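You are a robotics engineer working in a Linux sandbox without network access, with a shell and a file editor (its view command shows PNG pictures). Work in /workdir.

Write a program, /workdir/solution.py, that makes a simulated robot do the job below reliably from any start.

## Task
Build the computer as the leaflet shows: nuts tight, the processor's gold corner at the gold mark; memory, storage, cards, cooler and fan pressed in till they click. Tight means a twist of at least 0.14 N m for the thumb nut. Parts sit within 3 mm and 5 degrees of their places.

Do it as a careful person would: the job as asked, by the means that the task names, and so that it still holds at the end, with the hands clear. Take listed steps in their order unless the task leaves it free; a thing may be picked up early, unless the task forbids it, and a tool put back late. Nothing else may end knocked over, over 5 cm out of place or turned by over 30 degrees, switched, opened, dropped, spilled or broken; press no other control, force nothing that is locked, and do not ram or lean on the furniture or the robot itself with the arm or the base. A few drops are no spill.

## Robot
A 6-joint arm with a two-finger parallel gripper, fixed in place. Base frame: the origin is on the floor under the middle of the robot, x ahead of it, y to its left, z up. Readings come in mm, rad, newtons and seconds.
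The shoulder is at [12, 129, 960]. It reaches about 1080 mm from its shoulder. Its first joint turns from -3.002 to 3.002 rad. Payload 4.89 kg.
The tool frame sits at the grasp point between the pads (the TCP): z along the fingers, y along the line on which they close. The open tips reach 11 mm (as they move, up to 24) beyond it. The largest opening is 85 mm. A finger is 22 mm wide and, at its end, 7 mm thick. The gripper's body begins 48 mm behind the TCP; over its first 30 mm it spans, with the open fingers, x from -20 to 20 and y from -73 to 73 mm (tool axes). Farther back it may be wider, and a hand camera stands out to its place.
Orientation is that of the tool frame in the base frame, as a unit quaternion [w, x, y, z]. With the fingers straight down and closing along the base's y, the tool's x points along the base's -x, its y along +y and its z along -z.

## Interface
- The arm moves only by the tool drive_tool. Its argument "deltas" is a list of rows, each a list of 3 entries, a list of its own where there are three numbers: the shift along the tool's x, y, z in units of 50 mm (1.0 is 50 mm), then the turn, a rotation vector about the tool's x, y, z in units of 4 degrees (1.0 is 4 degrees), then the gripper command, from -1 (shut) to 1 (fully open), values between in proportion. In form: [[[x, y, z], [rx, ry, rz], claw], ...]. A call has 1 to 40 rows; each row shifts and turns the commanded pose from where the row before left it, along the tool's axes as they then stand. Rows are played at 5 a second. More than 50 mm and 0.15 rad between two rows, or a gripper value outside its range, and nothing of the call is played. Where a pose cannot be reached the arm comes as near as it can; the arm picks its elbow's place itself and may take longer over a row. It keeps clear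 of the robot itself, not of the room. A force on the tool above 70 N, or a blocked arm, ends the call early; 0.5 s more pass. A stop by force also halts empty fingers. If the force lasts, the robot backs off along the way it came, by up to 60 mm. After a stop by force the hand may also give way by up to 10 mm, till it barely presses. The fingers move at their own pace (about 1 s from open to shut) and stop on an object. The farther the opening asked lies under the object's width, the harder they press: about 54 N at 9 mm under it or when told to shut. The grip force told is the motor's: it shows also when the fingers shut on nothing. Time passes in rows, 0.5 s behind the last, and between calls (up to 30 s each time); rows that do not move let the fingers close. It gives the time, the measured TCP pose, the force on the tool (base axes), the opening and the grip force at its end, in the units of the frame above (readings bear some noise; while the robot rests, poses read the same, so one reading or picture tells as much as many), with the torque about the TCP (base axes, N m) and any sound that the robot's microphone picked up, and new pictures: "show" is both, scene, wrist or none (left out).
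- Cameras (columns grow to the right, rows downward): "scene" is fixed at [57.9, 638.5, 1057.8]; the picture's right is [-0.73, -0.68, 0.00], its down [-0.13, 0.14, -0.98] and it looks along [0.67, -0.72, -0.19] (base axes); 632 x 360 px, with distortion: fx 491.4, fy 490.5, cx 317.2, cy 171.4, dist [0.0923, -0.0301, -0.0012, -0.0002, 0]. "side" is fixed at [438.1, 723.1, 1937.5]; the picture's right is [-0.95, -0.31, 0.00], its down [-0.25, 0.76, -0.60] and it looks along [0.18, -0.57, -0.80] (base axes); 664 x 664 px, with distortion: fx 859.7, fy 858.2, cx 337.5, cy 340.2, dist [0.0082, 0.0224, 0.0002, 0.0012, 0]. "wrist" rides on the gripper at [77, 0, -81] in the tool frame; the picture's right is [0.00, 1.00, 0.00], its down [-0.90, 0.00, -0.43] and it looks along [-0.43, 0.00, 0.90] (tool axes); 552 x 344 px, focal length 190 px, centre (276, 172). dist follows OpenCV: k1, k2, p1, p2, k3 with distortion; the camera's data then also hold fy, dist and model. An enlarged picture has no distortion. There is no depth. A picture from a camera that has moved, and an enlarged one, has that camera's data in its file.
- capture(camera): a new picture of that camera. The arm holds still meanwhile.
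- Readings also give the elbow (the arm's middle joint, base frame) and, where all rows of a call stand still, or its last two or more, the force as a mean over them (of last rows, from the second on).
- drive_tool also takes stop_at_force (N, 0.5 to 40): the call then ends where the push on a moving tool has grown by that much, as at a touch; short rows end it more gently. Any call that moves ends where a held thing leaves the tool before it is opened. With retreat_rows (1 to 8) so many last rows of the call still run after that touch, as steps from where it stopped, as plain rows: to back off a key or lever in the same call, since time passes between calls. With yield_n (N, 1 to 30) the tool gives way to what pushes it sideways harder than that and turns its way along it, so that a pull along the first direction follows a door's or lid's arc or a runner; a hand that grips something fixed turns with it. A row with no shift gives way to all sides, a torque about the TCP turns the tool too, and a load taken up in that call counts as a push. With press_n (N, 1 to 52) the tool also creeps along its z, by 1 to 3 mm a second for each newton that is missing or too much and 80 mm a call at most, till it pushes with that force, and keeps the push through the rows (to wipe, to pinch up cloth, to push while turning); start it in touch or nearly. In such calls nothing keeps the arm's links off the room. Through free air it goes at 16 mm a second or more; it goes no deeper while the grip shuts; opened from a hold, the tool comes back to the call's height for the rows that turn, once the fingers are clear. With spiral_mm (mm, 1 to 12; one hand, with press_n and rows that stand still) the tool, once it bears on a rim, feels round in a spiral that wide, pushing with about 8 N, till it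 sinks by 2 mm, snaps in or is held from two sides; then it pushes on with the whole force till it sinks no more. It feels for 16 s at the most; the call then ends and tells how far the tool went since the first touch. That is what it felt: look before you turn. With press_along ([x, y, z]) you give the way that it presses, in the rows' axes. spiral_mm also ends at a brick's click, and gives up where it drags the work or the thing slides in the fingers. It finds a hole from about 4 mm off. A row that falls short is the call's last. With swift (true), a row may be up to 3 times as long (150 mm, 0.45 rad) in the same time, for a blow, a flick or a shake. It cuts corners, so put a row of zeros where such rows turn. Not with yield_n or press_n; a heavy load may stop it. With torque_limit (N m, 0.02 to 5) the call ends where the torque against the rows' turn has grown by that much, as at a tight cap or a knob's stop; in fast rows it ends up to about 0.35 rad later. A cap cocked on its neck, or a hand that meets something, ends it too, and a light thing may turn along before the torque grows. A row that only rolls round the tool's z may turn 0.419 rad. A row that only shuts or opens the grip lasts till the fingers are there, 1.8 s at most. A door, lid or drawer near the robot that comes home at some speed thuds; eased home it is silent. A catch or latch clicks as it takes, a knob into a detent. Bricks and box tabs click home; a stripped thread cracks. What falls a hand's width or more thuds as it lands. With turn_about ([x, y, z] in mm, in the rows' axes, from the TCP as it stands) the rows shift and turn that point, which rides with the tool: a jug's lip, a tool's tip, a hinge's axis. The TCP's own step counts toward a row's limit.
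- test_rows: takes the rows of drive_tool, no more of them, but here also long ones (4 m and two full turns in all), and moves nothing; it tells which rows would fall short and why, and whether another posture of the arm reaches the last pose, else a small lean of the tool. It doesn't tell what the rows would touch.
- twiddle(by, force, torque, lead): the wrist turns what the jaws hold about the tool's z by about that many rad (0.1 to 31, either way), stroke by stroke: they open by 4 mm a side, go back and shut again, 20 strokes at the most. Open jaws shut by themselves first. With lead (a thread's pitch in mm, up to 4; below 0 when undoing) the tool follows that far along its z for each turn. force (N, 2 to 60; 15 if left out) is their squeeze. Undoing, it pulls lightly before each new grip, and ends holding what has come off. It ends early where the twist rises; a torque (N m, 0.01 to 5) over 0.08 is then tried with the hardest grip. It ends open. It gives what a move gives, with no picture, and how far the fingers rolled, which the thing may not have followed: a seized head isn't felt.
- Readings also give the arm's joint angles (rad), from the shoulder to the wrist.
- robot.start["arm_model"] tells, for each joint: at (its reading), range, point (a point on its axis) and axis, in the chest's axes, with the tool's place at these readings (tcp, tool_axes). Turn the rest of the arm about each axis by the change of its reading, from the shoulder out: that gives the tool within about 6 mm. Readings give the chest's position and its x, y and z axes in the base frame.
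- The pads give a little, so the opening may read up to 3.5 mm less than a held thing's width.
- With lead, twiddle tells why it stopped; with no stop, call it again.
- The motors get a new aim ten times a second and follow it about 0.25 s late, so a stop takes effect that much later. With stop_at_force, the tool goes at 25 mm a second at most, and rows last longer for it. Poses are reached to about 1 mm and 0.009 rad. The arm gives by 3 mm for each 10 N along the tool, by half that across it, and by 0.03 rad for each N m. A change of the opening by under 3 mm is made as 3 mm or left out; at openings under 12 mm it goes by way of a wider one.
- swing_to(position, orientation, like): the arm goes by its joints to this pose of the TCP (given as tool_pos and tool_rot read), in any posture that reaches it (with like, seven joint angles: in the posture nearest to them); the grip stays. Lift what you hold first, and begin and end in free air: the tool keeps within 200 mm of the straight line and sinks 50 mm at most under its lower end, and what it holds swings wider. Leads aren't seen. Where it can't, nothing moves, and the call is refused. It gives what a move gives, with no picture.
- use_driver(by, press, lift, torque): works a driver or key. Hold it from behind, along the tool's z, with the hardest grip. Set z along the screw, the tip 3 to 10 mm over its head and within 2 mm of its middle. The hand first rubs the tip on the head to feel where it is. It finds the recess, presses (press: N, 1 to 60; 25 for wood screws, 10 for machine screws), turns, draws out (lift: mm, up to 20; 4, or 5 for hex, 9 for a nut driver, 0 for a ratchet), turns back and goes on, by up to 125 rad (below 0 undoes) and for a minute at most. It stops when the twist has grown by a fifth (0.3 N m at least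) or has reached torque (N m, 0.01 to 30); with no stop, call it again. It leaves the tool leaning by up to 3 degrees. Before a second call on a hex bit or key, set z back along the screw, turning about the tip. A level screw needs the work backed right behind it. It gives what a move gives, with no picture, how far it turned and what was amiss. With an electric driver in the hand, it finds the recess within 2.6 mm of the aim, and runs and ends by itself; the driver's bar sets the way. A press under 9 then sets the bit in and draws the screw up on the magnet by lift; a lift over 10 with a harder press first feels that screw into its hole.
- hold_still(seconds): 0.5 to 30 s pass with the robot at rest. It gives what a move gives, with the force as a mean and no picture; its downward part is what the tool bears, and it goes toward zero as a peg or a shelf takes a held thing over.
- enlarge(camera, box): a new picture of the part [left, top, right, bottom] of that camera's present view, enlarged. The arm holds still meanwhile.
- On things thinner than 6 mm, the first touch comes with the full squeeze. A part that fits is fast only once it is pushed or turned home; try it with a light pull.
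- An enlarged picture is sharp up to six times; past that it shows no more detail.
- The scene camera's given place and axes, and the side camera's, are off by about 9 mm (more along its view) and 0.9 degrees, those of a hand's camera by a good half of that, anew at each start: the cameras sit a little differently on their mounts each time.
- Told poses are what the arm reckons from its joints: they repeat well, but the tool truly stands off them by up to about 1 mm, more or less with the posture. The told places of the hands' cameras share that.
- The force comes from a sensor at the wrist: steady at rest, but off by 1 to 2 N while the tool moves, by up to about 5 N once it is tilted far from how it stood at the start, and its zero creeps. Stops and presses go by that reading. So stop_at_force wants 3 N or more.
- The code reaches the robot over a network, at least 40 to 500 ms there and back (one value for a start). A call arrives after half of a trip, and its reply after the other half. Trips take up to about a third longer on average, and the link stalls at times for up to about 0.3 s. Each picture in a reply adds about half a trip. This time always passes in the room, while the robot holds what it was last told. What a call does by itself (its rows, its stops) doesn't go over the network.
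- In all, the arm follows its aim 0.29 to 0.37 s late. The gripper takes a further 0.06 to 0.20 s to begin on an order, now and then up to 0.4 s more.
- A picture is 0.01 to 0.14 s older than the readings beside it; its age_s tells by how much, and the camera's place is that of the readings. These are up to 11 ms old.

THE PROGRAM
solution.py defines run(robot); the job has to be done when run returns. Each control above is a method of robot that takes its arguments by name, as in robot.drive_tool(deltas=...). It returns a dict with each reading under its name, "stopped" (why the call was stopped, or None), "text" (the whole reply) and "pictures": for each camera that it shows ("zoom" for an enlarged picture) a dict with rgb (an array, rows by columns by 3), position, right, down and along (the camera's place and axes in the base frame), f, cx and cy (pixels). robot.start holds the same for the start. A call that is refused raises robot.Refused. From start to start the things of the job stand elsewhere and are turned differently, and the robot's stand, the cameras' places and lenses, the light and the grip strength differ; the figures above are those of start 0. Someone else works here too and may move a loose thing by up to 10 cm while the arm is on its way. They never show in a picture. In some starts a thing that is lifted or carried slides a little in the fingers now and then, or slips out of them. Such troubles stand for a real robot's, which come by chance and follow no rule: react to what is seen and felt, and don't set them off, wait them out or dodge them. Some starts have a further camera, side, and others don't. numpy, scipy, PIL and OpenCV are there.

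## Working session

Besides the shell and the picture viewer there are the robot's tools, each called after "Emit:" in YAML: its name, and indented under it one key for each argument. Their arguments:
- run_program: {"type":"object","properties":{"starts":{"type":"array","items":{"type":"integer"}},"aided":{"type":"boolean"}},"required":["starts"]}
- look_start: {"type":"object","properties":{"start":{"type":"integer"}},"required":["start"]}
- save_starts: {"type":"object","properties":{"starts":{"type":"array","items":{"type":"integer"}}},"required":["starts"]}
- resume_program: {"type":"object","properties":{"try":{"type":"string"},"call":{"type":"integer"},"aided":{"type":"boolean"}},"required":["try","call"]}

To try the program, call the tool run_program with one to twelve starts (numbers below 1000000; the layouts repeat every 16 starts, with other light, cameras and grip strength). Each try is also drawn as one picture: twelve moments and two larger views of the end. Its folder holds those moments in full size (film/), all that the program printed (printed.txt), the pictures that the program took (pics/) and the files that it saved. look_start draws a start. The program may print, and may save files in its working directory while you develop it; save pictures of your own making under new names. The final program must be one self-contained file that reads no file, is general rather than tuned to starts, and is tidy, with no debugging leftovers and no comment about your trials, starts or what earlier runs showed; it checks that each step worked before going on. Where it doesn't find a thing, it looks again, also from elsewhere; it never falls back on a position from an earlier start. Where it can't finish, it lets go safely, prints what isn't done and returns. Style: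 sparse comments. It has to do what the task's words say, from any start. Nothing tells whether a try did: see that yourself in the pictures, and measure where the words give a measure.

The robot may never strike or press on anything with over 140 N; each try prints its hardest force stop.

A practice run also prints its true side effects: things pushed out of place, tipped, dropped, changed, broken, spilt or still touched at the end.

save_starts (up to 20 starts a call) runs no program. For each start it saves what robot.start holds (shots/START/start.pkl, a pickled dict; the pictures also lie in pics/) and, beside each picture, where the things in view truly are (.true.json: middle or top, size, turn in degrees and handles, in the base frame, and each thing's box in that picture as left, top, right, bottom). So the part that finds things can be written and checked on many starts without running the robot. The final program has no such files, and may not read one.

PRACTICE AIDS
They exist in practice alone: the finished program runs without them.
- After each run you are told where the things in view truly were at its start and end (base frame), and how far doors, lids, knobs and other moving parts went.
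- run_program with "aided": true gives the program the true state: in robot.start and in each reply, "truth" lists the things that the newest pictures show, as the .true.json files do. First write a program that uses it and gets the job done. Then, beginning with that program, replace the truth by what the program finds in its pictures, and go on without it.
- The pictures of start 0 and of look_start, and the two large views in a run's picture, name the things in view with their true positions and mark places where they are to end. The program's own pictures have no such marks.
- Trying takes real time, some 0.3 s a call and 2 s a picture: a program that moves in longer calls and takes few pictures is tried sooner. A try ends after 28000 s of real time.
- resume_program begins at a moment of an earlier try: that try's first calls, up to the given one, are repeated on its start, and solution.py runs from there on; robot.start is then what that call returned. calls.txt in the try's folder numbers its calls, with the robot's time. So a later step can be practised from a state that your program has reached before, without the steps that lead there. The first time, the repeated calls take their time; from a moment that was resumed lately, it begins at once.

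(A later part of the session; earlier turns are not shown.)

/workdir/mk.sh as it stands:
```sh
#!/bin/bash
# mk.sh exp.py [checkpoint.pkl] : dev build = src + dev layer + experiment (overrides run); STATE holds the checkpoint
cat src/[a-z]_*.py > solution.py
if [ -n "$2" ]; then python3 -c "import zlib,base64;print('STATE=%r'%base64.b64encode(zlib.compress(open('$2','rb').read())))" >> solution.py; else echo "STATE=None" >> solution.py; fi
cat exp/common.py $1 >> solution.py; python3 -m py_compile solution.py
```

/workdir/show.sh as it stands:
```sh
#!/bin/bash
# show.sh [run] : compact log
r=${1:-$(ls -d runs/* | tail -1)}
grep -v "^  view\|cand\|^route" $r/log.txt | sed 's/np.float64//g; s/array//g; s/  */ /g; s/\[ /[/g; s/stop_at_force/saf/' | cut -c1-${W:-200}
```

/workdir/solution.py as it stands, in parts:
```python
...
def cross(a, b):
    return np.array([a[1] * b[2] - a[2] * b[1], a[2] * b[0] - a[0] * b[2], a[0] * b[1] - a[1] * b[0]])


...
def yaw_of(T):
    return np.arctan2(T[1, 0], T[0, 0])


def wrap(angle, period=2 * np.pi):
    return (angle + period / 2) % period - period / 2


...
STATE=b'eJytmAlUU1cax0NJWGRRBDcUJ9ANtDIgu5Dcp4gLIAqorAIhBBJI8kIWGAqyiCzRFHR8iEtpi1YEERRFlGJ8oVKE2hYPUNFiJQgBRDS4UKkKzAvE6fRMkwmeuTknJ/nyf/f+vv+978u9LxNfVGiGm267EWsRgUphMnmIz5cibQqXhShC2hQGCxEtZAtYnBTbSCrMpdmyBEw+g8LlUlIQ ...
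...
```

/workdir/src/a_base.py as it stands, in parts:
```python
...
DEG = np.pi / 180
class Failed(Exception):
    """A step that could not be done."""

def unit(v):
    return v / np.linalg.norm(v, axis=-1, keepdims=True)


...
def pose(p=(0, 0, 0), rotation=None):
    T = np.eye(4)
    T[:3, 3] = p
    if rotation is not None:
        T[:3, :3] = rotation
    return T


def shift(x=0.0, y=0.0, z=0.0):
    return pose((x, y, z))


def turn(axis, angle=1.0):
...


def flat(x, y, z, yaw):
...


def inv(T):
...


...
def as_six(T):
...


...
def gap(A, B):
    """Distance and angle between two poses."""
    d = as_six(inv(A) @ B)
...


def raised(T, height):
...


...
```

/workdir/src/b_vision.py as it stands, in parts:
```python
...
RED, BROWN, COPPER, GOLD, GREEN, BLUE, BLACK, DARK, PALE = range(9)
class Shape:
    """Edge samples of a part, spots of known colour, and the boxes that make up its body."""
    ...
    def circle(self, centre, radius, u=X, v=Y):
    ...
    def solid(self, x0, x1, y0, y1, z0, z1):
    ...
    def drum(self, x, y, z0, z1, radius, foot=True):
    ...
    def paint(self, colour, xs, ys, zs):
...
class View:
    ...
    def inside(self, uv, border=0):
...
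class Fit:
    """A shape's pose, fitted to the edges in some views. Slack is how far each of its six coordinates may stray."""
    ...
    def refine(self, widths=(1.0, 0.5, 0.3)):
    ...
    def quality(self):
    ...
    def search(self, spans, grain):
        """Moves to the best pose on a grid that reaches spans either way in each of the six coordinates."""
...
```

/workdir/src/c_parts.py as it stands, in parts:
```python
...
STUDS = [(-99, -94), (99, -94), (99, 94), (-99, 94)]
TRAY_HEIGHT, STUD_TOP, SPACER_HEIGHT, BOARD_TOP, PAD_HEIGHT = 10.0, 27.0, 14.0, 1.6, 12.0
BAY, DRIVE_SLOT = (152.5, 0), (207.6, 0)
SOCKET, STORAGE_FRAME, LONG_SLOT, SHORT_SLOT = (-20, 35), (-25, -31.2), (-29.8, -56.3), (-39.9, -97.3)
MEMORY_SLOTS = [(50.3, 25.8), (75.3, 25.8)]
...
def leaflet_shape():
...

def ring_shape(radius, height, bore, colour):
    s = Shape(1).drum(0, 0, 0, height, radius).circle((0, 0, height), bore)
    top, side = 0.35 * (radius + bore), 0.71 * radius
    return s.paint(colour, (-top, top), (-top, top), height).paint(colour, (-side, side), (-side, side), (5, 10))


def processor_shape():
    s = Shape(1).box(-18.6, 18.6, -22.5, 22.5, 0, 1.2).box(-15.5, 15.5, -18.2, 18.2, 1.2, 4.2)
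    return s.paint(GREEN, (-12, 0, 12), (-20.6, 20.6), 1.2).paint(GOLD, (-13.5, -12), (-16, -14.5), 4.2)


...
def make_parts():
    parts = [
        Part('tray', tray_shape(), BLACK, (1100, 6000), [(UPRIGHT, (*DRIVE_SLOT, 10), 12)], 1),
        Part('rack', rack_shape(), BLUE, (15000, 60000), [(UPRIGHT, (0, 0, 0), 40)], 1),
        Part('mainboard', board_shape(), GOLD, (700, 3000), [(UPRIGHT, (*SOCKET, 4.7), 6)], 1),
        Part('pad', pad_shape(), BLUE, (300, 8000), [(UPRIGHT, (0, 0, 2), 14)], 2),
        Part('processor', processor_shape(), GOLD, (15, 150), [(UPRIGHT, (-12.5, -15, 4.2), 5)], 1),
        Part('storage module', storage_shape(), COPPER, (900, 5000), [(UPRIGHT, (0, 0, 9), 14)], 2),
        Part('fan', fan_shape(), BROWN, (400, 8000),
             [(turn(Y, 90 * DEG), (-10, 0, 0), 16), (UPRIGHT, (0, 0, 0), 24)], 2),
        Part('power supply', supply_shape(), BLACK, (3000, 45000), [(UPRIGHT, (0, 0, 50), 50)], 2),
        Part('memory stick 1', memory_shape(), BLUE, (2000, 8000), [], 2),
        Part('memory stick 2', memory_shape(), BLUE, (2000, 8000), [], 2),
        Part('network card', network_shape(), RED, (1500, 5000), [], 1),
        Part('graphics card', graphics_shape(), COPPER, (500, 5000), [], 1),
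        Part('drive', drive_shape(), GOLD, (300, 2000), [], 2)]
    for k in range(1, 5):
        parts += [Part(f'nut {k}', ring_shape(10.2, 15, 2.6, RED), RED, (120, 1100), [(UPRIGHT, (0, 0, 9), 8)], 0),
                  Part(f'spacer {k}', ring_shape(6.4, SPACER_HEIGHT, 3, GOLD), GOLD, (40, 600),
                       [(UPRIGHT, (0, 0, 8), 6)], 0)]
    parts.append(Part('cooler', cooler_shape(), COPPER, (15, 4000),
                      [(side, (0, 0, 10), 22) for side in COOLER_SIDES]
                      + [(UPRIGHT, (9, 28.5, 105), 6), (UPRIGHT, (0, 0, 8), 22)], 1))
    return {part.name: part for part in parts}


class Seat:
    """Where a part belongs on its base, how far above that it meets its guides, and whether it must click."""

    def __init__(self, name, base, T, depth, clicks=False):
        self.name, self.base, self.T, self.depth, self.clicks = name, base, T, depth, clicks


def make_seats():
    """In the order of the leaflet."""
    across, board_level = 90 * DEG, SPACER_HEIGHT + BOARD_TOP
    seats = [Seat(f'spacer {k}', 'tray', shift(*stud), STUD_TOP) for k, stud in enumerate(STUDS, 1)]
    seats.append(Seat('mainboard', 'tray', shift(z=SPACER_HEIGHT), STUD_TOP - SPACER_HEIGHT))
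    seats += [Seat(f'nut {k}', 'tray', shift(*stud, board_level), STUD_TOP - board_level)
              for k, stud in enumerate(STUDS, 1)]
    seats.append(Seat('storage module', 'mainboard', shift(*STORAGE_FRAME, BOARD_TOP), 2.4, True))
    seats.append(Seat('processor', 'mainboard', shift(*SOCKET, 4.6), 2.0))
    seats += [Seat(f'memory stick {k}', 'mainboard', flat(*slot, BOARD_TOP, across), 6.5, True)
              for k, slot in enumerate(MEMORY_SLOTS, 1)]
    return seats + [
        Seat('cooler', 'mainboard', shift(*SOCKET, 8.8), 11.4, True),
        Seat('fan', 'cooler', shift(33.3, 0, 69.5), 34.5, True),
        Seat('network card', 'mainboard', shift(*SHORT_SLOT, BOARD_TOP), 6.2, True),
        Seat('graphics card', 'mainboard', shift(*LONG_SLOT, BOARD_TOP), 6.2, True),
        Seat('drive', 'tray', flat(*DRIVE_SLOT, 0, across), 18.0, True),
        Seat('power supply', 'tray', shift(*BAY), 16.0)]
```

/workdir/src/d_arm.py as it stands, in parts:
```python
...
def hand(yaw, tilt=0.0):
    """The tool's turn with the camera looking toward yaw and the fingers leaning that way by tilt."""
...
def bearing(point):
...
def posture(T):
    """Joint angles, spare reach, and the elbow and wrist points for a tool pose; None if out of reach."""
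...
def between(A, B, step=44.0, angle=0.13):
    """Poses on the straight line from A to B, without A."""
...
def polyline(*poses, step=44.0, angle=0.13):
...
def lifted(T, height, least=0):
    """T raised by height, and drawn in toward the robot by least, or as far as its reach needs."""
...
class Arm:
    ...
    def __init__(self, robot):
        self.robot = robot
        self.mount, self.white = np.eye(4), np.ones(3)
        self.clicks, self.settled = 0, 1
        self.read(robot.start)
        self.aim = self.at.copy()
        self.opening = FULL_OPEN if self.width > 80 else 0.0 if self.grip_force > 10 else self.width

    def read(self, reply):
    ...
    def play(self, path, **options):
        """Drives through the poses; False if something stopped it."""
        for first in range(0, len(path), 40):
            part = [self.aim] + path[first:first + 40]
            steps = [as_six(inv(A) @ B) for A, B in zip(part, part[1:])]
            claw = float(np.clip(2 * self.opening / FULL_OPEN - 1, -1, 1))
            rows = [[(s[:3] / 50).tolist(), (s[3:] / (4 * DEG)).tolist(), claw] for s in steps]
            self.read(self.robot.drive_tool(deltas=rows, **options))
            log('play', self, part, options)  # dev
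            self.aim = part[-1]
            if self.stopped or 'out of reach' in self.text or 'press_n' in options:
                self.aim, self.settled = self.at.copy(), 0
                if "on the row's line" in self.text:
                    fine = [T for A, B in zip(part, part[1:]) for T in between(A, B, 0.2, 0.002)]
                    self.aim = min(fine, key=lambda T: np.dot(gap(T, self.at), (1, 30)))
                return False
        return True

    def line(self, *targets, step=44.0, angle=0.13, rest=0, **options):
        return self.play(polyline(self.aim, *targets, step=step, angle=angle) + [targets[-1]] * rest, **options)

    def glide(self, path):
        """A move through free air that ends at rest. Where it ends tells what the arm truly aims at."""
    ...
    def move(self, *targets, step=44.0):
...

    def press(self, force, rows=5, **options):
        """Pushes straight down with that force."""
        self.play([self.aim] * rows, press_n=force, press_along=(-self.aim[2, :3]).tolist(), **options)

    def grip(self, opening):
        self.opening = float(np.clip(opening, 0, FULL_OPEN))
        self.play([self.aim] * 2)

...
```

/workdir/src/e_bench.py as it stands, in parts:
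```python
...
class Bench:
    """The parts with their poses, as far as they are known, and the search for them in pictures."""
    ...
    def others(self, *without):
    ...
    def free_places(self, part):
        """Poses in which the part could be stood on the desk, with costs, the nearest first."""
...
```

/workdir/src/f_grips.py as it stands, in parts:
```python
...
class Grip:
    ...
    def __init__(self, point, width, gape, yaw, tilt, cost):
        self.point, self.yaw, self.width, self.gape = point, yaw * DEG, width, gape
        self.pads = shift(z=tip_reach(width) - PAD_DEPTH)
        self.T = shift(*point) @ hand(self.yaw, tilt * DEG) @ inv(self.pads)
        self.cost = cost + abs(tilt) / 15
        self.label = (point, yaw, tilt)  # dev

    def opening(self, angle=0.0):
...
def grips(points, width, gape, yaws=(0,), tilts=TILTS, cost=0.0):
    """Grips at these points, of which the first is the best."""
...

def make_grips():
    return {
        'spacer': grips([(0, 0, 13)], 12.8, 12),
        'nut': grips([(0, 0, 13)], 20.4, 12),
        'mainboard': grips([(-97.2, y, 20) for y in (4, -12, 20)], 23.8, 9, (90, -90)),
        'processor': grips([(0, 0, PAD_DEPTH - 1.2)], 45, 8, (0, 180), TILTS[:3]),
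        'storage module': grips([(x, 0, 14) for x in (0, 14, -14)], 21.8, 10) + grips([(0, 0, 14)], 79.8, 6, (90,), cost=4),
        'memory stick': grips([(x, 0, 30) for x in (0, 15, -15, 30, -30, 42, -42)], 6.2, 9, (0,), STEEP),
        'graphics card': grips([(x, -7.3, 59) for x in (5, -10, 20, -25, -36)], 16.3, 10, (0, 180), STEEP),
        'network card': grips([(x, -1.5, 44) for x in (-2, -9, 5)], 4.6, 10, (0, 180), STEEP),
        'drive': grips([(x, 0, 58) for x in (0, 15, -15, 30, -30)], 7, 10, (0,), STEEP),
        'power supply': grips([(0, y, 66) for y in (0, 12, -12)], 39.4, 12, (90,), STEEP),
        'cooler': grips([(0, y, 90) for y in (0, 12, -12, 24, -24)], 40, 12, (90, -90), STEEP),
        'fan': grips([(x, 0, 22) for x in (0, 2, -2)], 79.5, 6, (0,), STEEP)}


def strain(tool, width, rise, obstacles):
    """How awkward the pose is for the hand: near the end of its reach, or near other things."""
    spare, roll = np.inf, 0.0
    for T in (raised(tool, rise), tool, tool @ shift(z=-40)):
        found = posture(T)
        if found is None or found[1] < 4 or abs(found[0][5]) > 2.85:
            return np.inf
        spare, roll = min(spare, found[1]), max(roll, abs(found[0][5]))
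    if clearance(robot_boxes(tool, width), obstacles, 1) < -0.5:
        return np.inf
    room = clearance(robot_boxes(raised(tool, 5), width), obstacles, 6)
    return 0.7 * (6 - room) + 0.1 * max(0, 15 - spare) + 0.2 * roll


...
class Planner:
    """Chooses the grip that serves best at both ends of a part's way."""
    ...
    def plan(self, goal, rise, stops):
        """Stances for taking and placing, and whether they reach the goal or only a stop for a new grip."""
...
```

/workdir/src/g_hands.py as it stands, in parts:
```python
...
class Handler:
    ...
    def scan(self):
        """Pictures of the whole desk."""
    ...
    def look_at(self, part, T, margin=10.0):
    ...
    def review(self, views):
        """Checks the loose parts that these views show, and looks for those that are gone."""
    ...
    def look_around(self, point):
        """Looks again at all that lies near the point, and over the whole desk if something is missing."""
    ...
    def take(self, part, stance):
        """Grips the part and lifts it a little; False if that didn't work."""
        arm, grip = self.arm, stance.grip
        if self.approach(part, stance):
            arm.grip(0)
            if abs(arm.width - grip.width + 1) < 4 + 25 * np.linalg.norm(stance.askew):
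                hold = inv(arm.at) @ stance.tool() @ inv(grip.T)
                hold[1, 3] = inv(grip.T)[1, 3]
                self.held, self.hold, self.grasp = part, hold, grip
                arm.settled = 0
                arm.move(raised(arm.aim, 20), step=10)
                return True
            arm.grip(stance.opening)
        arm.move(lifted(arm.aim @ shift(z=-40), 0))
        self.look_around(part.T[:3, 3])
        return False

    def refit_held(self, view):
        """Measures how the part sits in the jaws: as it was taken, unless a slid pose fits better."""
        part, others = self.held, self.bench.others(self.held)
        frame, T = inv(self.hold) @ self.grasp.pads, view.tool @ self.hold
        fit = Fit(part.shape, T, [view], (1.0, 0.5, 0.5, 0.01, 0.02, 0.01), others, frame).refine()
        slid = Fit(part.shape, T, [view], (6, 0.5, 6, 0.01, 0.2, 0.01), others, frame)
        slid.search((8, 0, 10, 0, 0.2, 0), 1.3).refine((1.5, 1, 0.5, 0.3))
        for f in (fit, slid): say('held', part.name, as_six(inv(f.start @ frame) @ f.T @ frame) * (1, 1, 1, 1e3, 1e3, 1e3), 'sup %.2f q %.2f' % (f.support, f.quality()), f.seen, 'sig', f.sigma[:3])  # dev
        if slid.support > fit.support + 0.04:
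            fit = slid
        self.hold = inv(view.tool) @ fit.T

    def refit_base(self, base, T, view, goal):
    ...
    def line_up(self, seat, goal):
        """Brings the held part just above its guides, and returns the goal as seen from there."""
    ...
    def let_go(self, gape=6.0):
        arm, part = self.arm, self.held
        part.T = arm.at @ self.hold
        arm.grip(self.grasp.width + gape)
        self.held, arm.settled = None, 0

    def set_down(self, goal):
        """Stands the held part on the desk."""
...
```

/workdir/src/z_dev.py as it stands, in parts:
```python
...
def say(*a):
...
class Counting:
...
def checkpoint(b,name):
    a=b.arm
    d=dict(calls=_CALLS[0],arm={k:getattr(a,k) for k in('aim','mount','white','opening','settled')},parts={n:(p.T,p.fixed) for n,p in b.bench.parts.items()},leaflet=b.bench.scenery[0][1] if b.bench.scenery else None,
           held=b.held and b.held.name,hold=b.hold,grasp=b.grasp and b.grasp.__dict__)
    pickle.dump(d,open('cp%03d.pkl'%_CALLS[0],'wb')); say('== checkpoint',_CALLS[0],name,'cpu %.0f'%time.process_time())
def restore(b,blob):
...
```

View /tmp/s.png

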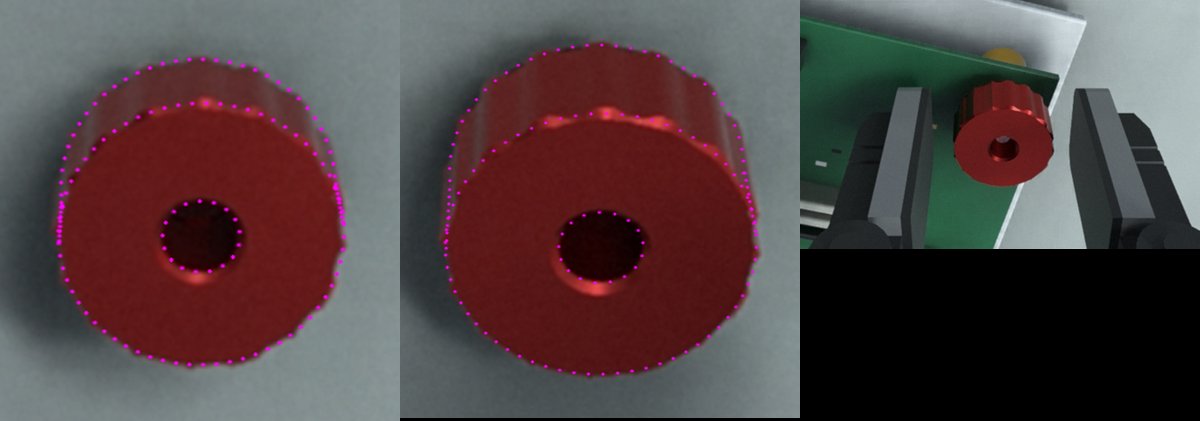

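```bash
cd /workdir
python3 - <<'E'
s=open('src/c_parts.py').read()
a=s.index('def ring_shape'); b=s.index('def processor_shape')
s=s[:a]+'''def ring_shape(radius, foot, top, colour):
    s = Shape(1).drum(0, 0, foot, top, radius).circle((0, 0, top), 2.9).solid(-4, 4, -4, 4, 0, top)
    face, side = 0.35 * (radius + 2.9), 0.71 * radius
    return s.paint(colour, (-face, face), (-face, face), top).paint(colour, (-side, side), (-side, side), (7, 11))


'''+s[b:]
s=s.replace("ring_shape(10.2, 15, 2.6, RED)","ring_shape(10.4, 5, 14.2, RED)").replace("ring_shape(6.4, SPACER_HEIGHT, 3, GOLD)","ring_shape(6.4, 0, SPACER_HEIGHT, GOLD)")
s=s.replace("STUD_TOP, SPACER_HEIGHT, BOARD_TOP, PAD_HEIGHT = 10.0, 27.0,","STUD_TOP, SPACER_HEIGHT, BOARD_TOP, PAD_HEIGHT = 10.0, 27.5,")
open('src/c_parts.py','w').write(s)

s=open('src/a_base.py').read()
s=s.replace('''def unit(v)''','''class Lost(Failed):
    """The held part has left the jaws."""


def unit(v)''')
open('src/a_base.py','w').write(s)

s=open('src/d_arm.py').read()
s=s.replace("self.clicks, self.settled = 0, 1","self.clicks, self.settled, self.least_width = 0, 1, -np.inf")
s=s.replace('''            self.aim = part[-1]
            if self.stopped or 'out of reach' in self.text or 'press_n' in options:
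                self.aim, self.settled = self.at.copy(), 0
                if "on the row's line" in self.text:
                    fine = [T for A, B in zip(part, part[1:]) for T in between(A, B, 0.2, 0.002)]
                    self.aim = min(fine, key=lambda T: np.dot(gap(T, self.at), (1, 30)))
                return False
''','''            self.aim = part[-1]
            short = bool(self.stopped) or 'out of reach' in self.text
            if short or 'press_n' in options:
                self.aim, self.settled = self.at.copy(), 0
            if "on the row's line" in self.text:
                fine = [T for A, B in zip(part, part[1:]) for T in between(A, B, 0.2, 0.002)]
                self.aim = min(fine, key=lambda T: np.dot(gap(T, self.at), (1, 30)))
            if self.least_width > 0 and (self.width < self.least_width or 'left the tool' in self.text):
                raise Lost('it slipped from the fingers')
            if short:
                return False
''')
a=s.index('    def press('); b=s.index('    def grip(')
s=s[:a]+'''    def press(self, force, idle, **options):
        """Pushes straight down with that force, then eases off to a little over the idle reading."""
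        down = (-self.aim[2, :3]).tolist()
        self.play([self.aim] * 6, press_n=float(np.clip(force + idle, 1, 52)), press_along=down, **options)
        self.play([self.aim] * 2, press_n=float(max(1, idle + 2)), press_along=down)

'''+s[b:]
open('src/d_arm.py','w').write(s)

s=open('src/f_grips.py').read()
s=s.replace("'nut': grips([(0, 0, 13)], 20.4, 12)","'nut': grips([(0, 0, 13)], 20.8, 11)")
open('src/f_grips.py','w').write(s)

s=open('src/g_hands.py').read()
s=s.replace("                arm.settled = 0\n                arm.move(raised(arm.aim, 20)","                arm.settled, arm.least_width = 0, max(1, 0.6 * grip.width - 1.5)\n                arm.move(raised(arm.aim, 20)")
s=s.replace('''        part.T = arm.at @ self.hold
        arm.grip(self.grasp.width + gape)
        self.held, arm.settled = None, 0
''','''        part.T = arm.at @ self.hold
        self.held, arm.settled, arm.least_width = None, 0, 0
        arm.grip(self.grasp.width + gape)
''')
open('src/g_hands.py','w').write(s)
s=open('src/d_arm.py').read().replace("self.least_width = 0, 1, -np.inf","self.least_width = 0, 1, 0")
open('src/d_arm.py','w').write(s)
s=open('src/z_dev.py').read().replace("'opening','settled')","'opening','settled','least_width')")
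open('src/z_dev.py','w').write(s)
E
cat > src/h_job.py <<'E'


# ---------------------------------------------------------------- the job

CLICK_FORCE, NUT_TORQUE, NUT_TRAVEL = 50.0, 0.22, 60.0


class Builder(Handler):
    """Puts the parts in their seats."""

    def goal(self, seat):
        return self.bench.parts[seat.base].T @ seat.T

    def height(self, goal):
        """How far the held part is above its goal."""
        say('   off', as_six(pose(-goal[:3, 3]) @ self.arm.at @ self.hold @ pose(rotation=goal[:3, :3].T)) * (1, 1, 1, 1e3, 1e3, 1e3))  # dev
        return (self.arm.at @ self.hold)[2, 3] - goal[2, 3]

    def fetch(self, part, goal, rise, choices):
        """Takes the part, by way of a stop on the desk if need be; returns which of its like poses to aim for."""
        bench = self.bench
        for _ in range(6):
            if part.T is None:
                self.review(self.scan())
            if part.T is None:
                raise Failed('it was not found')
            start, end, direct = Planner(part, choices, bench.obstacles(part)).plan(goal, rise, bench.free_places(part))
            if self.take(part, start):
                checkpoint(self, 'taken ' + part.name)  # dev
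                if direct:
                    return end.T
                self.set_down(end.T)
        raise Failed('it could not be gripped')

    def insert(self, seat, goal):
        """Lowers the held part into its guides, feeling for them if it meets their rim."""
        arm = self.arm
        for _ in range(3):
            goal = self.line_up(seat, goal)
            idle = arm.force[2]
            arm.line(raised(goal, -3) @ inv(self.hold), step=4, rest=1, stop_at_force=5)
            checkpoint(self, 'touched ' + seat.name)  # dev
            self.look_at(self.held, goal)  # dev
            if self.height(goal) > seat.inside:
                arm.press(10, idle, spiral_mm=3)
            if self.height(goal) <= seat.inside:
                return goal, idle
            arm.move(raised(arm.aim, 10))
        raise Failed('it would not go in')

    def back_off(self):
        self.let_go()
        self.arm.move(self.arm.aim @ shift(z=-40))

    def inspect(self, seat, part, goal):
        """Measures the part against its base; True if it is in place."""
        base = self.bench.parts[seat.base]
        view = self.look_at(part, goal, 22)
        level = inv(pose(rotation=goal[:3, :3]))
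        part.T = goal
        where = self.refit_base(base, base.T, view, goal)
        fit = Fit(part.shape, goal, [view], (1, 1, 3, 0.03, 0.03, 0.02), self.bench.others(part), level)
        fit.search((1, 1, 5, 0, 0, 0), 1).refine()
        say('INSPECT', part.name, as_six(inv(where @ inv(base.T) @ goal @ level) @ fit.T @ level) * (1, 1, 1, 1e3, 1e3, 1e3), 'sup %.2f q %.2f' % (fit.support, fit.quality()), fit.seen, 'sig', fit.sigma[:3])  # dev
        if part.name in ('mainboard', 'cooler'):
            part.T = fit.T
        return True

    def stroke(self, part, goal):
        """The grip that can turn the nut farthest about its stud, and the yaws where that turn begins and ends."""
        obstacles, best = self.bench.obstacles(part), (0.5, None, 0, 0)
        yaws = bearing(goal[:3, 3]) + np.arange(3.2, -3.3, -0.2)
        for grip in sorted(GRIPS['nut'], key=lambda grip: grip.cost):
            first, last_roll = None, 0
            for yaw in yaws:
                tool = flat(*goal[:3, 3], yaw) @ grip.T
                if strain(tool, grip.opening(), 20, obstacles) > 3.5:
                    first = None
                    continue
                roll = posture(tool)[0][5]
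                first, last_roll = yaw if first is None or abs(roll - last_roll) > 1 else first, roll
                if first - yaw > best[0]:
                    best = first - yaw, grip, first, yaw
            if best[0] > 2.5:
                break
        say('STROKE', best[0], best[1] and best[1].label, best[2:])  # dev
        if best[1] is None:
            raise Failed('there is no room to turn it')
        return best[1:]

    def screw_down(self, goal, first, last):
        """Starts the held nut on its thread and turns it, stroke by stroke, till it is tight."""
        arm, grip = self.arm, self.grasp
        nut = arm.at @ self.hold
        axis = shift(*nut[:2, 3], goal[2, 3])
        pressed = raised(arm.aim, -1)
        arm.play([axis @ turn(Z, a) @ inv(axis) @ pressed for a in -np.arange(0, min(1.5, first - last), 0.12)],
                 torque_limit=NUT_TORQUE)
        self.let_go(grip.gape)
        pace = 0.4 if grip.tilt == 0 else 0.13
        yaws = np.linspace(first, last, 1 + int(np.ceil((first - last) / pace)))
        path = [axis @ turn(Z, yaw) @ grip.T for yaw in yaws]
        turned, stops = 0.0, 0
        while turned < NUT_TRAVEL and stops < 2:
            near = int(np.argmin([gap(arm.aim, T)[1] for T in path]))
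            arm.opening = grip.opening()
            arm.glide([arm.aim] + polyline(arm.aim, path[near]) + path[:near][::-1])
            arm.opening = 0.0
            if stops:
                tight = not arm.play([arm.aim] + polyline(*path, angle=0.05)[:30], torque_limit=NUT_TORQUE)
            else:
                tight = not arm.play(polyline(arm.aim, path[0]) + path, torque_limit=NUT_TORQUE)
            turned += gap(path[0], arm.at)[1] if tight else first - last
            stops = stops + 1 if tight else 0
        say('NUT turned', turned, stops)  # dev
        arm.grip(grip.opening())
        arm.move(arm.aim @ shift(z=-40))
        return stops == 2

    def install(self, seat):
        arm, part = self.arm, self.bench.parts[seat.name]
        goal, choices = self.goal(seat), GRIPS[part.kind]
        if part.kind == 'nut':
            grip, first, last = self.stroke(part, goal)
            self.fetch(part, goal, seat.depth + 12, [grip])
            goal = flat(*goal[:3, 3], first)
        else:
            goal = self.fetch(part, goal, seat.depth + 12, choices)
        clicks = arm.clicks
        goal, idle = self.insert(seat, goal)
        if part.kind == 'nut':
            self.screw_down(goal, first, last)
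        else:
            if seat.clicks:
                arm.press(CLICK_FORCE, idle, **({'spiral_mm': 3} if seat.depth < 3 else {}))
                self.height(goal)
                say('CLICKS', arm.clicks - clicks)  # dev
            self.back_off()
        part.fixed = self.inspect(seat, part, goal)
        checkpoint(self, 'done ' + part.name)  # dev
E
python3 - <<'E'
s=open('/workdir/src/f_grips.py').read()
s=s.replace('''def make_grips():
    return {
''','GRIPS = {\n')
a=s.index('GRIPS = {\n'); b=s.index('def strain')
s=s[:a]+s[a:b].replace('\n        ','\n    ')+s[b:]
s=s.replace("self.point, self.yaw, self.width, self.gape = point, yaw * DEG, width, gape","self.point, self.yaw, self.tilt, self.width, self.gape = point, yaw * DEG, tilt * DEG, width, gape").replace("hand(self.yaw, tilt * DEG)","hand(self.yaw, self.tilt)")
open('/workdir/src/f_grips.py','w').write(s)
s=open('/workdir/src/c_parts.py').read()
a=s.index('class Seat')
s=s[:a]+'''class Seat:
    """Where a part belongs on its base. It meets its guides at depth above that, and is in them below inside."""

    def __init__(self, name, base, T, depth, inside=2.0, clicks=False):
        self.name, self.base, self.T, self.depth, self.inside, self.clicks = name, base, T, depth, inside, clicks


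def make_seats():
    """In the order of the leaflet."""
    across, board_level = 90 * DEG, SPACER_HEIGHT + BOARD_TOP
    seats = [Seat(f'spacer {k}', 'tray', shift(*stud), STUD_TOP, 3) for k, stud in enumerate(STUDS, 1)]
    seats.append(Seat('mainboard', 'tray', shift(z=SPACER_HEIGHT), STUD_TOP - SPACER_HEIGHT, 3))
    seats += [Seat(f'nut {k}', 'tray', shift(*stud, board_level), STUD_TOP - board_level, 8.5)
              for k, stud in enumerate(STUDS, 1)]
    seats.append(Seat('storage module', 'mainboard', shift(*STORAGE_FRAME, BOARD_TOP), 2.4, 4.5, True))
    seats.append(Seat('processor', 'mainboard', shift(*SOCKET, 4.6), 2.0, 3))
    seats += [Seat(f'memory stick {k}', 'mainboard', flat(*slot, BOARD_TOP, across), 6.5, 5, True)
              for k, slot in enumerate(MEMORY_SLOTS, 1)]
    return seats + [
        Seat('cooler', 'mainboard', shift(*SOCKET, 8.8), 11.4, 8, True),
        Seat('fan', 'cooler', shift(33.3, 0, 69.5), 34.5, 12, True),
        Seat('network card', 'mainboard', shift(*SHORT_SLOT, BOARD_TOP), 6.2, 5, True),
        Seat('graphics card', 'mainboard', shift(*LONG_SLOT, BOARD_TOP), 6.2, 5, True),
        Seat('drive', 'tray', flat(*DRIVE_SLOT, 0, across), 18.0, 10, True),
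        Seat('power supply', 'tray', shift(*BAY), 16.0, 3)]
'''
open('/workdir/src/c_parts.py','w').write(s)
E
cat > exp/common.py <<'E'
import traceback
def begin(robot):
    b=Builder(Counting(robot))
    if STATE: restore(b,STATE)
    return b,b.arm,b.bench.parts,{s.name:s for s in make_seats()}
def attempt(b,seat):
    arm=b.arm
    for k in range(2):
        try:
            b.install(seat); return
        except Lost as e:
            say('LOST',seat.name); checkpoint(b,'lost'); part=b.held; b.let_go(); p=part.T[:3,3].copy(); part.T=None
            arm.move(lifted(arm.aim,30)); b.look_around(p)
        except Failed as e:
            say('FAILED',seat.name,e); checkpoint(b,'failed')
            if b.held: b.back_off()
            b.bench.parts[seat.name].fixed=True
            return
E
cat > exp/e9.py <<'E'
def run(robot):
    b,arm,P,S=begin(robot)
    b.grasp=GRIPS['nut'][0]
    goal=b.goal(S['nut 1']); grip,first,last=b.stroke(P['nut 1'],goal)
    b.screw_down(goal,first,last); P['nut 1'].fixed=b.inspect(S['nut 1'],P['nut 1'],goal)
    for s in make_seats()[9:]: attempt(b,s)
E
./mk.sh exp/e9.py runs/015_start10/cp153.pkl; python3 - <<'E'
from dev import *
d=pickle.load(open('runs/015_start10/cp153.pkl','rb'))
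b=Builder.__new__(Builder); b.bench=Bench()
for n,(T,f) in d['parts'].items(): b.bench.parts[n].T=T
b.bench.scenery=[(leaflet_shape(),d['leaflet'])]
import dev; dev.say=print
for s in make_seats()[5:9]:
    t=time.time(); b.stroke(b.bench.parts[s.name],b.goal(s)); print(time.time()-t)
print(posture(d['arm']['aim'])[0])
E
```

```text
STROKE 5.600000000000005 ((0, 0, 13), 0, 0) (np.float64(2.761649476802175), np.float64(-2.83835052319783))
0.03138399124145508
STROKE 5.600000000000005 ((0, 0, 13), 0, 0) (np.float64(2.4164434090173725), np.float64(-3.1835565909826324))
0.03129291534423828
STROKE 1.8000000000000016 ((0, 0, 13), 0, 8) (np.float64(-0.3387309705802961), np.float64(-2.1387309705802977))
0.2386176586151123
STROKE 5.600000000000005 ((0, 0, 13), 0, 0) (np.float64(2.721743861336627), np.float64(-2.878256138663378))
0.03409099578857422
[-0.07  0.49  1.94  2.43  1.57  0.1 ]
```

```bash
cd /workdir && python3 - <<'E'
s=open('src/h_job.py').read()
s=s.replace("CLICK_FORCE, NUT_TORQUE, NUT_TRAVEL = 50.0, 0.22, 60.0","CLICK_FORCE, NUT_TORQUE, NUT_TRAVEL, TURNING_HEIGHT = 50.0, 0.22, 60.0, 4.5")
s=s.replace("tool = flat(*goal[:3, 3], yaw) @ grip.T\n","tool = raised(flat(*goal[:3, 3], yaw), TURNING_HEIGHT) @ grip.T\n")
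s=s.replace("axis = shift(*nut[:2, 3], goal[2, 3])","axis = shift(*nut[:2, 3], goal[2, 3] + TURNING_HEIGHT)")
s=s.replace("20, obstacles) > 3.5","20, obstacles) > 4")
open('src/h_job.py','w').write(s)
E
./mk.sh exp/e9.py runs/015_start10/cp153.pkl; python3 - <<'E'
from dev import *
d=pickle.load(open('runs/015_start10/cp153.pkl','rb'))
b=Builder.__new__(Builder); b.bench=Bench()
for n,(T,f) in d['parts'].items(): b.bench.parts[n].T=T
import dev; dev.say=print
for off in ((0,0),(200,-50),(150,-150),(150,0),(150,-100),(0,-150)):
  print(off); S=shift(*off)
  for n,(T,f) in d['parts'].items(): b.bench.parts[n].T=S@T
  b.bench.scenery=[(leaflet_shape(),S@d['leaflet'])]
  for s in make_seats()[5:9]: b.stroke(b.bench.parts[s.name],b.goal(s))
E
```

```text
(0, 0)
STROKE 5.600000000000005 ((0, 0, 13), 0, 0) (np.float64(2.761649476802175), np.float64(-2.83835052319783))
STROKE 5.600000000000005 ((0, 0, 13), 0, 0) (np.float64(2.4164434090173725), np.float64(-3.1835565909826324))
STROKE 5.600000000000005 ((0, 0, 13), 0, 0) (np.float64(2.4612690294197064), np.float64(-3.1387309705802986))
STROKE 5.600000000000005 ((0, 0, 13), 0, 0) (np.float64(2.721743861336627), np.float64(-2.878256138663378))
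(200, -50)
STROKE 5.600000000000005 ((0, 0, 13), 0, 0) (np.float64(2.65542531825859), np.float64(-2.944574681741415))
STROKE 5.600000000000005 ((0, 0, 13), 0, 0) (np.float64(2.4002873182135582), np.float64(-3.1997126817864467))
STROKE 1.200000000000001 ((0, 0, 13), 0, 15) (np.float64(0.4386890792099752), np.float64(-0.7613109207900259))
STROKE 2.400000000000002 ((0, 0, 13), 0, 30) (np.float64(1.2444111434858824), np.float64(-1.1555888565141197))
(150, -150)
STROKE 5.600000000000005 ((0, 0, 13), 0, 0) (np.float64(2.520213808673573), np.float64(-3.079786191326432))
STROKE 5.600000000000005 ((0, 0, 13), 0, 0) (np.float64(2.258132394765556), np.float64(-3.341867605234449))
STROKE 2.0000000000000018 ((0, 0, 13), 0, 15) (np.float64(0.7250301981720368), np.float64(-1.274969801827965))
STROKE 5.400000000000005 ((0, 0, 13), 0, 0) (np.float64(2.5365862704451274), np.float64(-2.8634137295548774))
(150, 0)
STROKE 5.600000000000005 ((0, 0, 13), 0, 0) (np.float64(2.7282893109680773), np.float64(-2.8717106890319277))
STROKE 5.600000000000005 ((0, 0, 13), 0, 0) (np.float64(2.454194378316699), np.float64(-3.145805621683306))
STROKE 5.400000000000005 ((0, 0, 13), 0, 0) (np.float64(2.484019044346242), np.float64(-2.9159809556537626))
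STROKE 5.400000000000005 ((0, 0, 13), 0, 0) (np.float64(2.701736917011964), np.float64(-2.6982630829880407))
(150, -100)
STROKE 5.600000000000005 ((0, 0, 13), 0, 0) (np.float64(2.589695673329786), np.float64(-3.010304326670219))
STROKE 5.600000000000005 ((0, 0, 13), 0, 0) (np.float64(2.3212738761146583), np.float64(-3.2787261238853467))
STROKE 2.400000000000002 ((0, 0, 13), 0, 8) (np.float64(0.9768664865745291), np.float64(-1.423133513425473))
STROKE 5.400000000000005 ((0, 0, 13), 0, 0) (np.float64(2.591697405937867), np.float64(-2.808302594062138))
(0, -150)
STROKE 5.600000000000005 ((0, 0, 13), 0, 0) (np.float64(2.4992659523124456), np.float64(-3.1007340476875593))
STROKE 5.600000000000005 ((0, 0, 13), 0, 0) (np.float64(2.177266038734646), np.float64(-3.422733961265359))
STROKE 5.600000000000005 ((0, 0, 13), 0, 0) (np.float64(2.2739553812681486), np.float64(-3.3260446187318564))
STROKE 5.600000000000005 ((0, 0, 13), 0, 0) (np.float64(2.5240462353413533), np.float64(-3.0759537646586517))
```

Emit:
resume_program:
  try: "runs/015_start10"
  call: 153

```text
start 10: the program crashed; ended at 343 s after 23 calls; force stops 0; side effects: none; picture: runs/018_start10/film.png
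truly, at the start (base frame, mm): mainboard middle [760.0, 324.0, 756.0], turned 101.0 degrees; spacer middle [482.0, 328.0, 747.0], turned 73.0 degrees; spacer middle [549.0, -58.0, 747.0], turned 31.0 degrees; spacer middle [510.0, -350.0, 747.0], turned 158.0 degrees; spacer middle [564.0, 45.0, 747.0], turned 25.0 degrees; processor middle [552.0, 175.0, 754.0], turned -90.0 degrees; power supply middle [606.0, -382.0, 781.0], turned -3.0 degrees; drive middle [775.0, -405.0, 778.0], turned 0.0 degrees; thumb nut middle [547.0, -180.0, 747.0], turned -179.0 degrees; thumb nut middle [505.0, -60.0, 747.0], turned -81.0 degrees; thumb nut middle [556.0, -115.0, 747.0], turned -116.0 degrees; thumb nut middle [616.0, -262.0, 747.0], turned 152.0 degrees; storage module middle [518.0, -452.0, 747.0], turned 76.0 degrees; memory stick middle [689.0, -365.0, 761.0], turned 0.0 degrees; memory stick middle [729.0, -365.0, 761.0], turned 0.0 degrees; cooler middle [564.0, 369.0, 782.0], turned -166.0 degrees
truly, at the end (base frame, mm): mainboard middle [721.0, -5.0, 780.0], turned -90.0 degrees; spacer middle [627.0, 94.0, 757.0], turned 52.0 degrees; spacer middle [815.0, 94.0, 757.0], turned 24.0 degrees; processor middle [552.0, 175.0, 754.0], turned -90.0 degrees; power supply middle [606.0, -382.0, 781.0], turned -3.0 degrees; drive middle [775.0, -405.0, 778.0], turned 0.0 degrees; thumb nut middle [627.0, 94.0, 773.0], turned 150.0 degrees; thumb nut middle [505.0, -60.0, 747.0], turned -81.0 degrees; thumb nut middle [556.0, -115.0, 747.0], turned -116.0 degrees; thumb nut middle [616.0, -262.0, 747.0], turned 152.0 degrees; storage module middle [518.0, -452.0, 747.0], turned 76.0 degrees; memory stick middle [689.0, -365.0, 761.0], turned 0.0 degrees; memory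 stick middle [729.0, -365.0, 761.0], turned 0.0 degrees; cooler middle [564.0, 369.0, 782.0], turned -166.0 degrees; cooler fan middle [562.0, 253.0, 780.0], turned -99.0 degrees; graphics card middle [821.0, -367.0, 782.0], turned -90.0 degrees
Traceback (most recent call last):
  File "solution.py", line 1544, in run
    b.screw_down(goal,first,last); P['nut 1'].fixed=b.inspect(S['nut 1'],P['nut 1'],goal)
                                                    ~~~~~~~~~^^^^^^^^^^^^^^^^^^^^^^^^^^^^
  File "solution.py", line 1401, in inspect
    where = self.refit_base(base, base.T, view, goal)
  File "solution.py", line 1304, in refit_base
    others = self.bench.others(base, self.held) + [(self.held.shape, view.tool @ self.hold)]
                                                    ^^^^^^^^^^^^^^^
AttributeError: 'NoneType' object has no attribute 'shape'
```

```bash
cd /workdir; ./show.sh | head -42
```

```text
STROKE 5.600000000000005 ((0, 0, 13), 0, 0) ((2.761649476802175), (-2.83835052319783))
 #154 261.7 n13 at [628.3 95.2 798.6] e [1.3 1.9 0.6] [-2 -1 5] F [2. 6.6 2.7] M [0.09 -0.27 0. ] w 20.9 g 59 {'torque_limit': 0.22} 
 #155 263.6 n2 at [628.3 95.3 798.6] e [1.3 2. 0.6] [-2 -4 5] F [-0.5 0.4 0.7] M [-0.02 -0.08 -0.02] w 32.3 g 0 
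 #156 267.3 n15 at [626.7 92.5 797.6] e [-0.2 -0.6 0.1] [-4 -1 2] F [-0.3 0.6 0.6] M [-0.09 -0.05 -0.02] w 32.3 g 0 
 #157 272.7 n17 at [627.3 93.2 796.8] e [0.4 0.1 -0.7] [0 -2 -4] F [2.1 -3. 0.3] M [-0.13 -0.2 0. ] w 20.9 g 59 {'torque_limit': 0.22} 
 #158 277.2 n17 at [626.9 93.4 796.9] e [-0. 0.3 -0.6] [-4 1 0] F [-0.4 0.3 0. ] M [-0.04 -0.07 -0.02] w 32.3 g 0 
 #159 282.2 n17 at [627. 93.1 796.3] e [0.1 0. -1.2] [2 -2 -2] F [-0.3 0.5 -0.5] M [-0.09 -0.09 -0.04] w 20.9 g 60 {'torque_limit': 0.22} 
 #160 287.5 n17 at [627.3 93. 798. ] e [0.4 -0.1 0.5] [4 1 -4] F [-0.1 0.5 0.5] M [-0.07 -0.02 -0.02] w 32.1 g 0 
 #161 291.6 n17 at [627.3 93.1 797.4] e [0.4 0. -0.1] [-1 -4 -2] F [1.8 -1.2 0.5] M [-0.09 -0.12 0. ] w 20.4 g 60 {'torque_limit': 0.22} 
 #162 295.9 n17 at [627. 93.1 797.2] e [0.1 0. -0.3] [-2 2 -2] F [-0.5 0.1 0.1] M [-0.02 -0.08 -0.03] w 32.1 g 0 
 #163 300.6 n17 at [627.1 93.1 796.5] e [0.2 0. -1. ] [-2 -2 -2] F [2. -1.8 0.4] M [0.03 -0.11 0. ] w 20.9 g 60 {'torque_limit': 0.22} 
 #164 305.1 n17 at [627. 93.5 797.6] e [0.1 0.4 0.1] [4 1 2] F [-0.7 -0.1 0.1] M [0.02 -0.11 -0.01] w 31.6 g 0 
 #165 309.2 n17 at [627. 93.1 796.9] e [0.1 0. -0.6] [6 3 -4] F [2.2 -1.9 0.5] M [0. -0.11 0. ] w 20.9 g 59 {'torque_limit': 0.22} 
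 #166 313.5 n17 at [626.9 93.3 797.6] e [-0. 0.2 0.1] [0 2 4] F [-1.1 0. 0.6] M [0.01 -0.15 -0.03] w 31.6 g 0 
 #167 318.5 n17 at [626.9 93.2 797.1] e [-0. 0.1 -0.4] [2 2 -2] F [-0.8 1.2 0.1] M [0. -0.08 -0.04] w 20.4 g 60 {'torque_limit': 0.22} 
 #168 323.9 n17 at [626.8 93.1 797.4] e [-0.1 0. -0.1] [6 -3 -2] F [-0.1 0.2 0.5] M [-0.04 -0.04 -0.02] w 32.1 g 0 
 #169 328.0 n17 at [626.7 93.2 797.1] e [-0.2 0.1 -0.4] [-2 -2 6] F [-0.9 0.8 0.1] M [0. -0.11 0.25] w 20.4 g 60 {'torque_limit': 0.22} 
 #170 332.3 n17 at [626.8 92.8 797.6] e [-0.1 -0.3 0.1] [-6 1 2] F [-0.6 -0.4 0.1] M [0.06 -0.1 -0.03] w 32.3 g 0 
 #171 335.8 n17 at [626.5 93.1 797.6] e [-0.4 0. 0.1] [-2 -6 2996] F [-1.1 0.6 0.4] M [-0.02 -0.18 -0.19] w 20.9 g 60 {'torque_limit': 0.22} stopped in row 11: the torque grew by the amount asked; the
 #172 338.9 n10 at [626.8 93. 797.6] e [-0.1 -0.1 0.1] [1 6 16] F [-0.4 0.5 -0.1] M [-0.07 -0.07 -0.02] w 32.3 g 0 
 #173 340.6 n31 at [627.2 93.8 797.7] e [0.3 0.7 0.2] [-1 2 1406] F [0. 1. 0.1] M [-0.06 -0.12 -0.17] w 20.9 g 60 {'torque_limit': 0.22} stopped in row 3: the torque grew by the amount asked; the comm
NUT turned 41.80976522399704 2
 #174 342.1 n2 at [627.2 93.8 797.7] e [0. 0. 0.] [0 0 10] F [-0.3 0.2 0.1] M [0.01 -0.04 -0.03] w 32.3 g 0 
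 #175 343.2 n2 at [627.2 93.9 837.6] e [-0. 0. -0.1] [0 0 10] F [-1.2 0.1 0.1] M [0. -0.17 -0.03] w 32.3 g 0 
```

```bash
cd /workdir && grep "#171" runs/018_start10/log.txt | cut -c150-; python3 - <<'E'
s=open('src/h_job.py').read()
a=s.index('    def screw_down'); b=s.index('    def install')
s=s[:a]+'''    def twist(self, axis, idle):
        """The torque with which a nut on that axis resists being tightened."""
        arm = self.arm
        return (arm.torque - idle[1] + cross(arm.at[:3, 3] - axis[:3, 3], arm.force - idle[0]) / 1000)[2]

    def screw_down(self, goal, first, last):
        """Starts the held nut on its thread, runs it down in long strokes and tightens it in short ones."""
        arm, grip = self.arm, self.grasp
        axis = shift(*(arm.at @ self.hold)[:2, 3], goal[2, 3] + TURNING_HEIGHT)
        pressed = inv(axis) @ raised(arm.aim, -1)
        arm.play([axis @ turn(Z, -a) @ pressed for a in np.arange(0, min(1.5, first - last), 0.12)], torque_limit=0.15)
        self.let_go(grip.gape)
        yaws = np.linspace(first, last, 1 + int(np.ceil((first - last) / (0.13 if grip.tilt else 0.4))))
        path = [axis @ turn(Z, yaw) @ grip.T for yaw in yaws]
        turned, snug, twist = 0.0, False, 0.0
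        while turned < NUT_TRAVEL and twist < NUT_TORQUE:
            yaw = yaw_of(arm.aim @ inv(grip.T))
            near = np.argmin(np.abs(wrap(yaws - yaw)))
            arm.opening = grip.opening()
            arm.glide([arm.aim] + polyline(arm.aim, path[near]) + path[:near][::-1])
            idle, arm.opening = (arm.force, arm.torque), 0.0
            if not snug:
                stopped = not arm.play([arm.aim] + polyline(arm.aim, path[0]) + path[1:], torque_limit=0.15)
                snug = stopped or self.twist(axis, idle) > 0.1
                turned += first - last
                continue
            snug = False
            for yaw in np.arange(first - 0.12, max(last, first - 2), -0.12):
                arm.play([arm.aim, axis @ turn(Z, yaw) @ grip.T])
                twist, turned = self.twist(axis, idle), turned + 0.12
                say('twist', round(twist, 2))  # dev
                snug |= twist > 0.1
                if twist >= NUT_TORQUE:
                    break
        say('NUT turned', turned, twist)  # dev
        arm.grip(grip.opening())
        arm.move(arm.aim @ shift(z=-40))
        return twist >= NUT_TORQUE

'''+s[b:]
s=s.replace("50.0, 0.22, 60.0, 4.5","50.0, 0.21, 62.0, 4.5")
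open('src/h_job.py','w').write(s)
s=open('src/g_hands.py').read()
s=s.replace("        others = self.bench.others(base, self.held) + [(self.held.shape, view.tool @ self.hold)]\n","        others = self.bench.others(base)\n")
s=s.replace("        self.hold = inv(view.tool) @ fit.T\n","        self.hold, part.T = inv(view.tool) @ fit.T, fit.T\n")
open('src/g_hands.py','w').write(s)
E
./mk.sh exp/e9.py runs/015_start10/cp153.pkl; python3 -m pyflakes solution.py 2>/dev/null | head
```

```text
2} stopped in row 11: the torque grew by the amount asked; the commanded pose is now the measured one
```

Emit:
resume_program:
  try: "runs/015_start10"
  call: 153

```text
start 10: the program ran to its end; ended at 761 s after 296 calls; force stops 0; side effects: none; picture: runs/019_start10/film.png
truly, at the start (base frame, mm): mainboard middle [760.0, 324.0, 756.0], turned 101.0 degrees; spacer middle [482.0, 328.0, 747.0], turned 73.0 degrees; spacer middle [549.0, -58.0, 747.0], turned 31.0 degrees; spacer middle [510.0, -350.0, 747.0], turned 158.0 degrees; spacer middle [564.0, 45.0, 747.0], turned 25.0 degrees; processor middle [552.0, 175.0, 754.0], turned -90.0 degrees; power supply middle [606.0, -382.0, 781.0], turned -3.0 degrees; drive middle [775.0, -405.0, 778.0], turned 0.0 degrees; thumb nut middle [547.0, -180.0, 747.0], turned -179.0 degrees; thumb nut middle [505.0, -60.0, 747.0], turned -81.0 degrees; thumb nut middle [556.0, -115.0, 747.0], turned -116.0 degrees; thumb nut middle [616.0, -262.0, 747.0], turned 152.0 degrees; storage module middle [518.0, -452.0, 747.0], turned 76.0 degrees; memory stick middle [689.0, -365.0, 761.0], turned 0.0 degrees; memory stick middle [729.0, -365.0, 761.0], turned 0.0 degrees; cooler middle [564.0, 369.0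, 782.0], turned -166.0 degrees
truly, at the end (base frame, mm): mainboard middle [722.0, -5.0, 780.0], turned -90.0 degrees; spacer middle [627.0, 94.0, 757.0], turned 52.0 degrees; processor middle [754.0, 17.0, 774.0], turned -89.0 degrees; power supply middle [722.0, -158.0, 791.0], turned 90.0 degrees; drive middle [775.0, -405.0, 778.0], turned 0.0 degrees; thumb nut middle [627.0, 94.0, 773.0], turned 159.0 degrees; thumb nut middle [505.0, -60.0, 747.0], turned -81.0 degrees; thumb nut middle [556.0, -115.0, 747.0], turned -116.0 degrees; thumb nut middle [616.0, -262.0, 747.0], turned 152.0 degrees; storage module middle [691.0, 20.0, 773.0], turned 90.0 degrees; memory stick middle [747.0, -55.0, 792.0], turned 90.0 degrees; memory stick middle [748.0, -80.0, 784.0], turned 90.0 degrees; cooler middle [758.0, 10.0, 829.0], turned -91.0 degrees; cooler fan middle [758.0, -20.0, 845.0], turned 89.0 degrees; graphics card middle [658.0, 8.0, 805.0], turned -90.0 degrees; network card middle [540.0, 203.0, 750.0], turned 38.0 degrees
```

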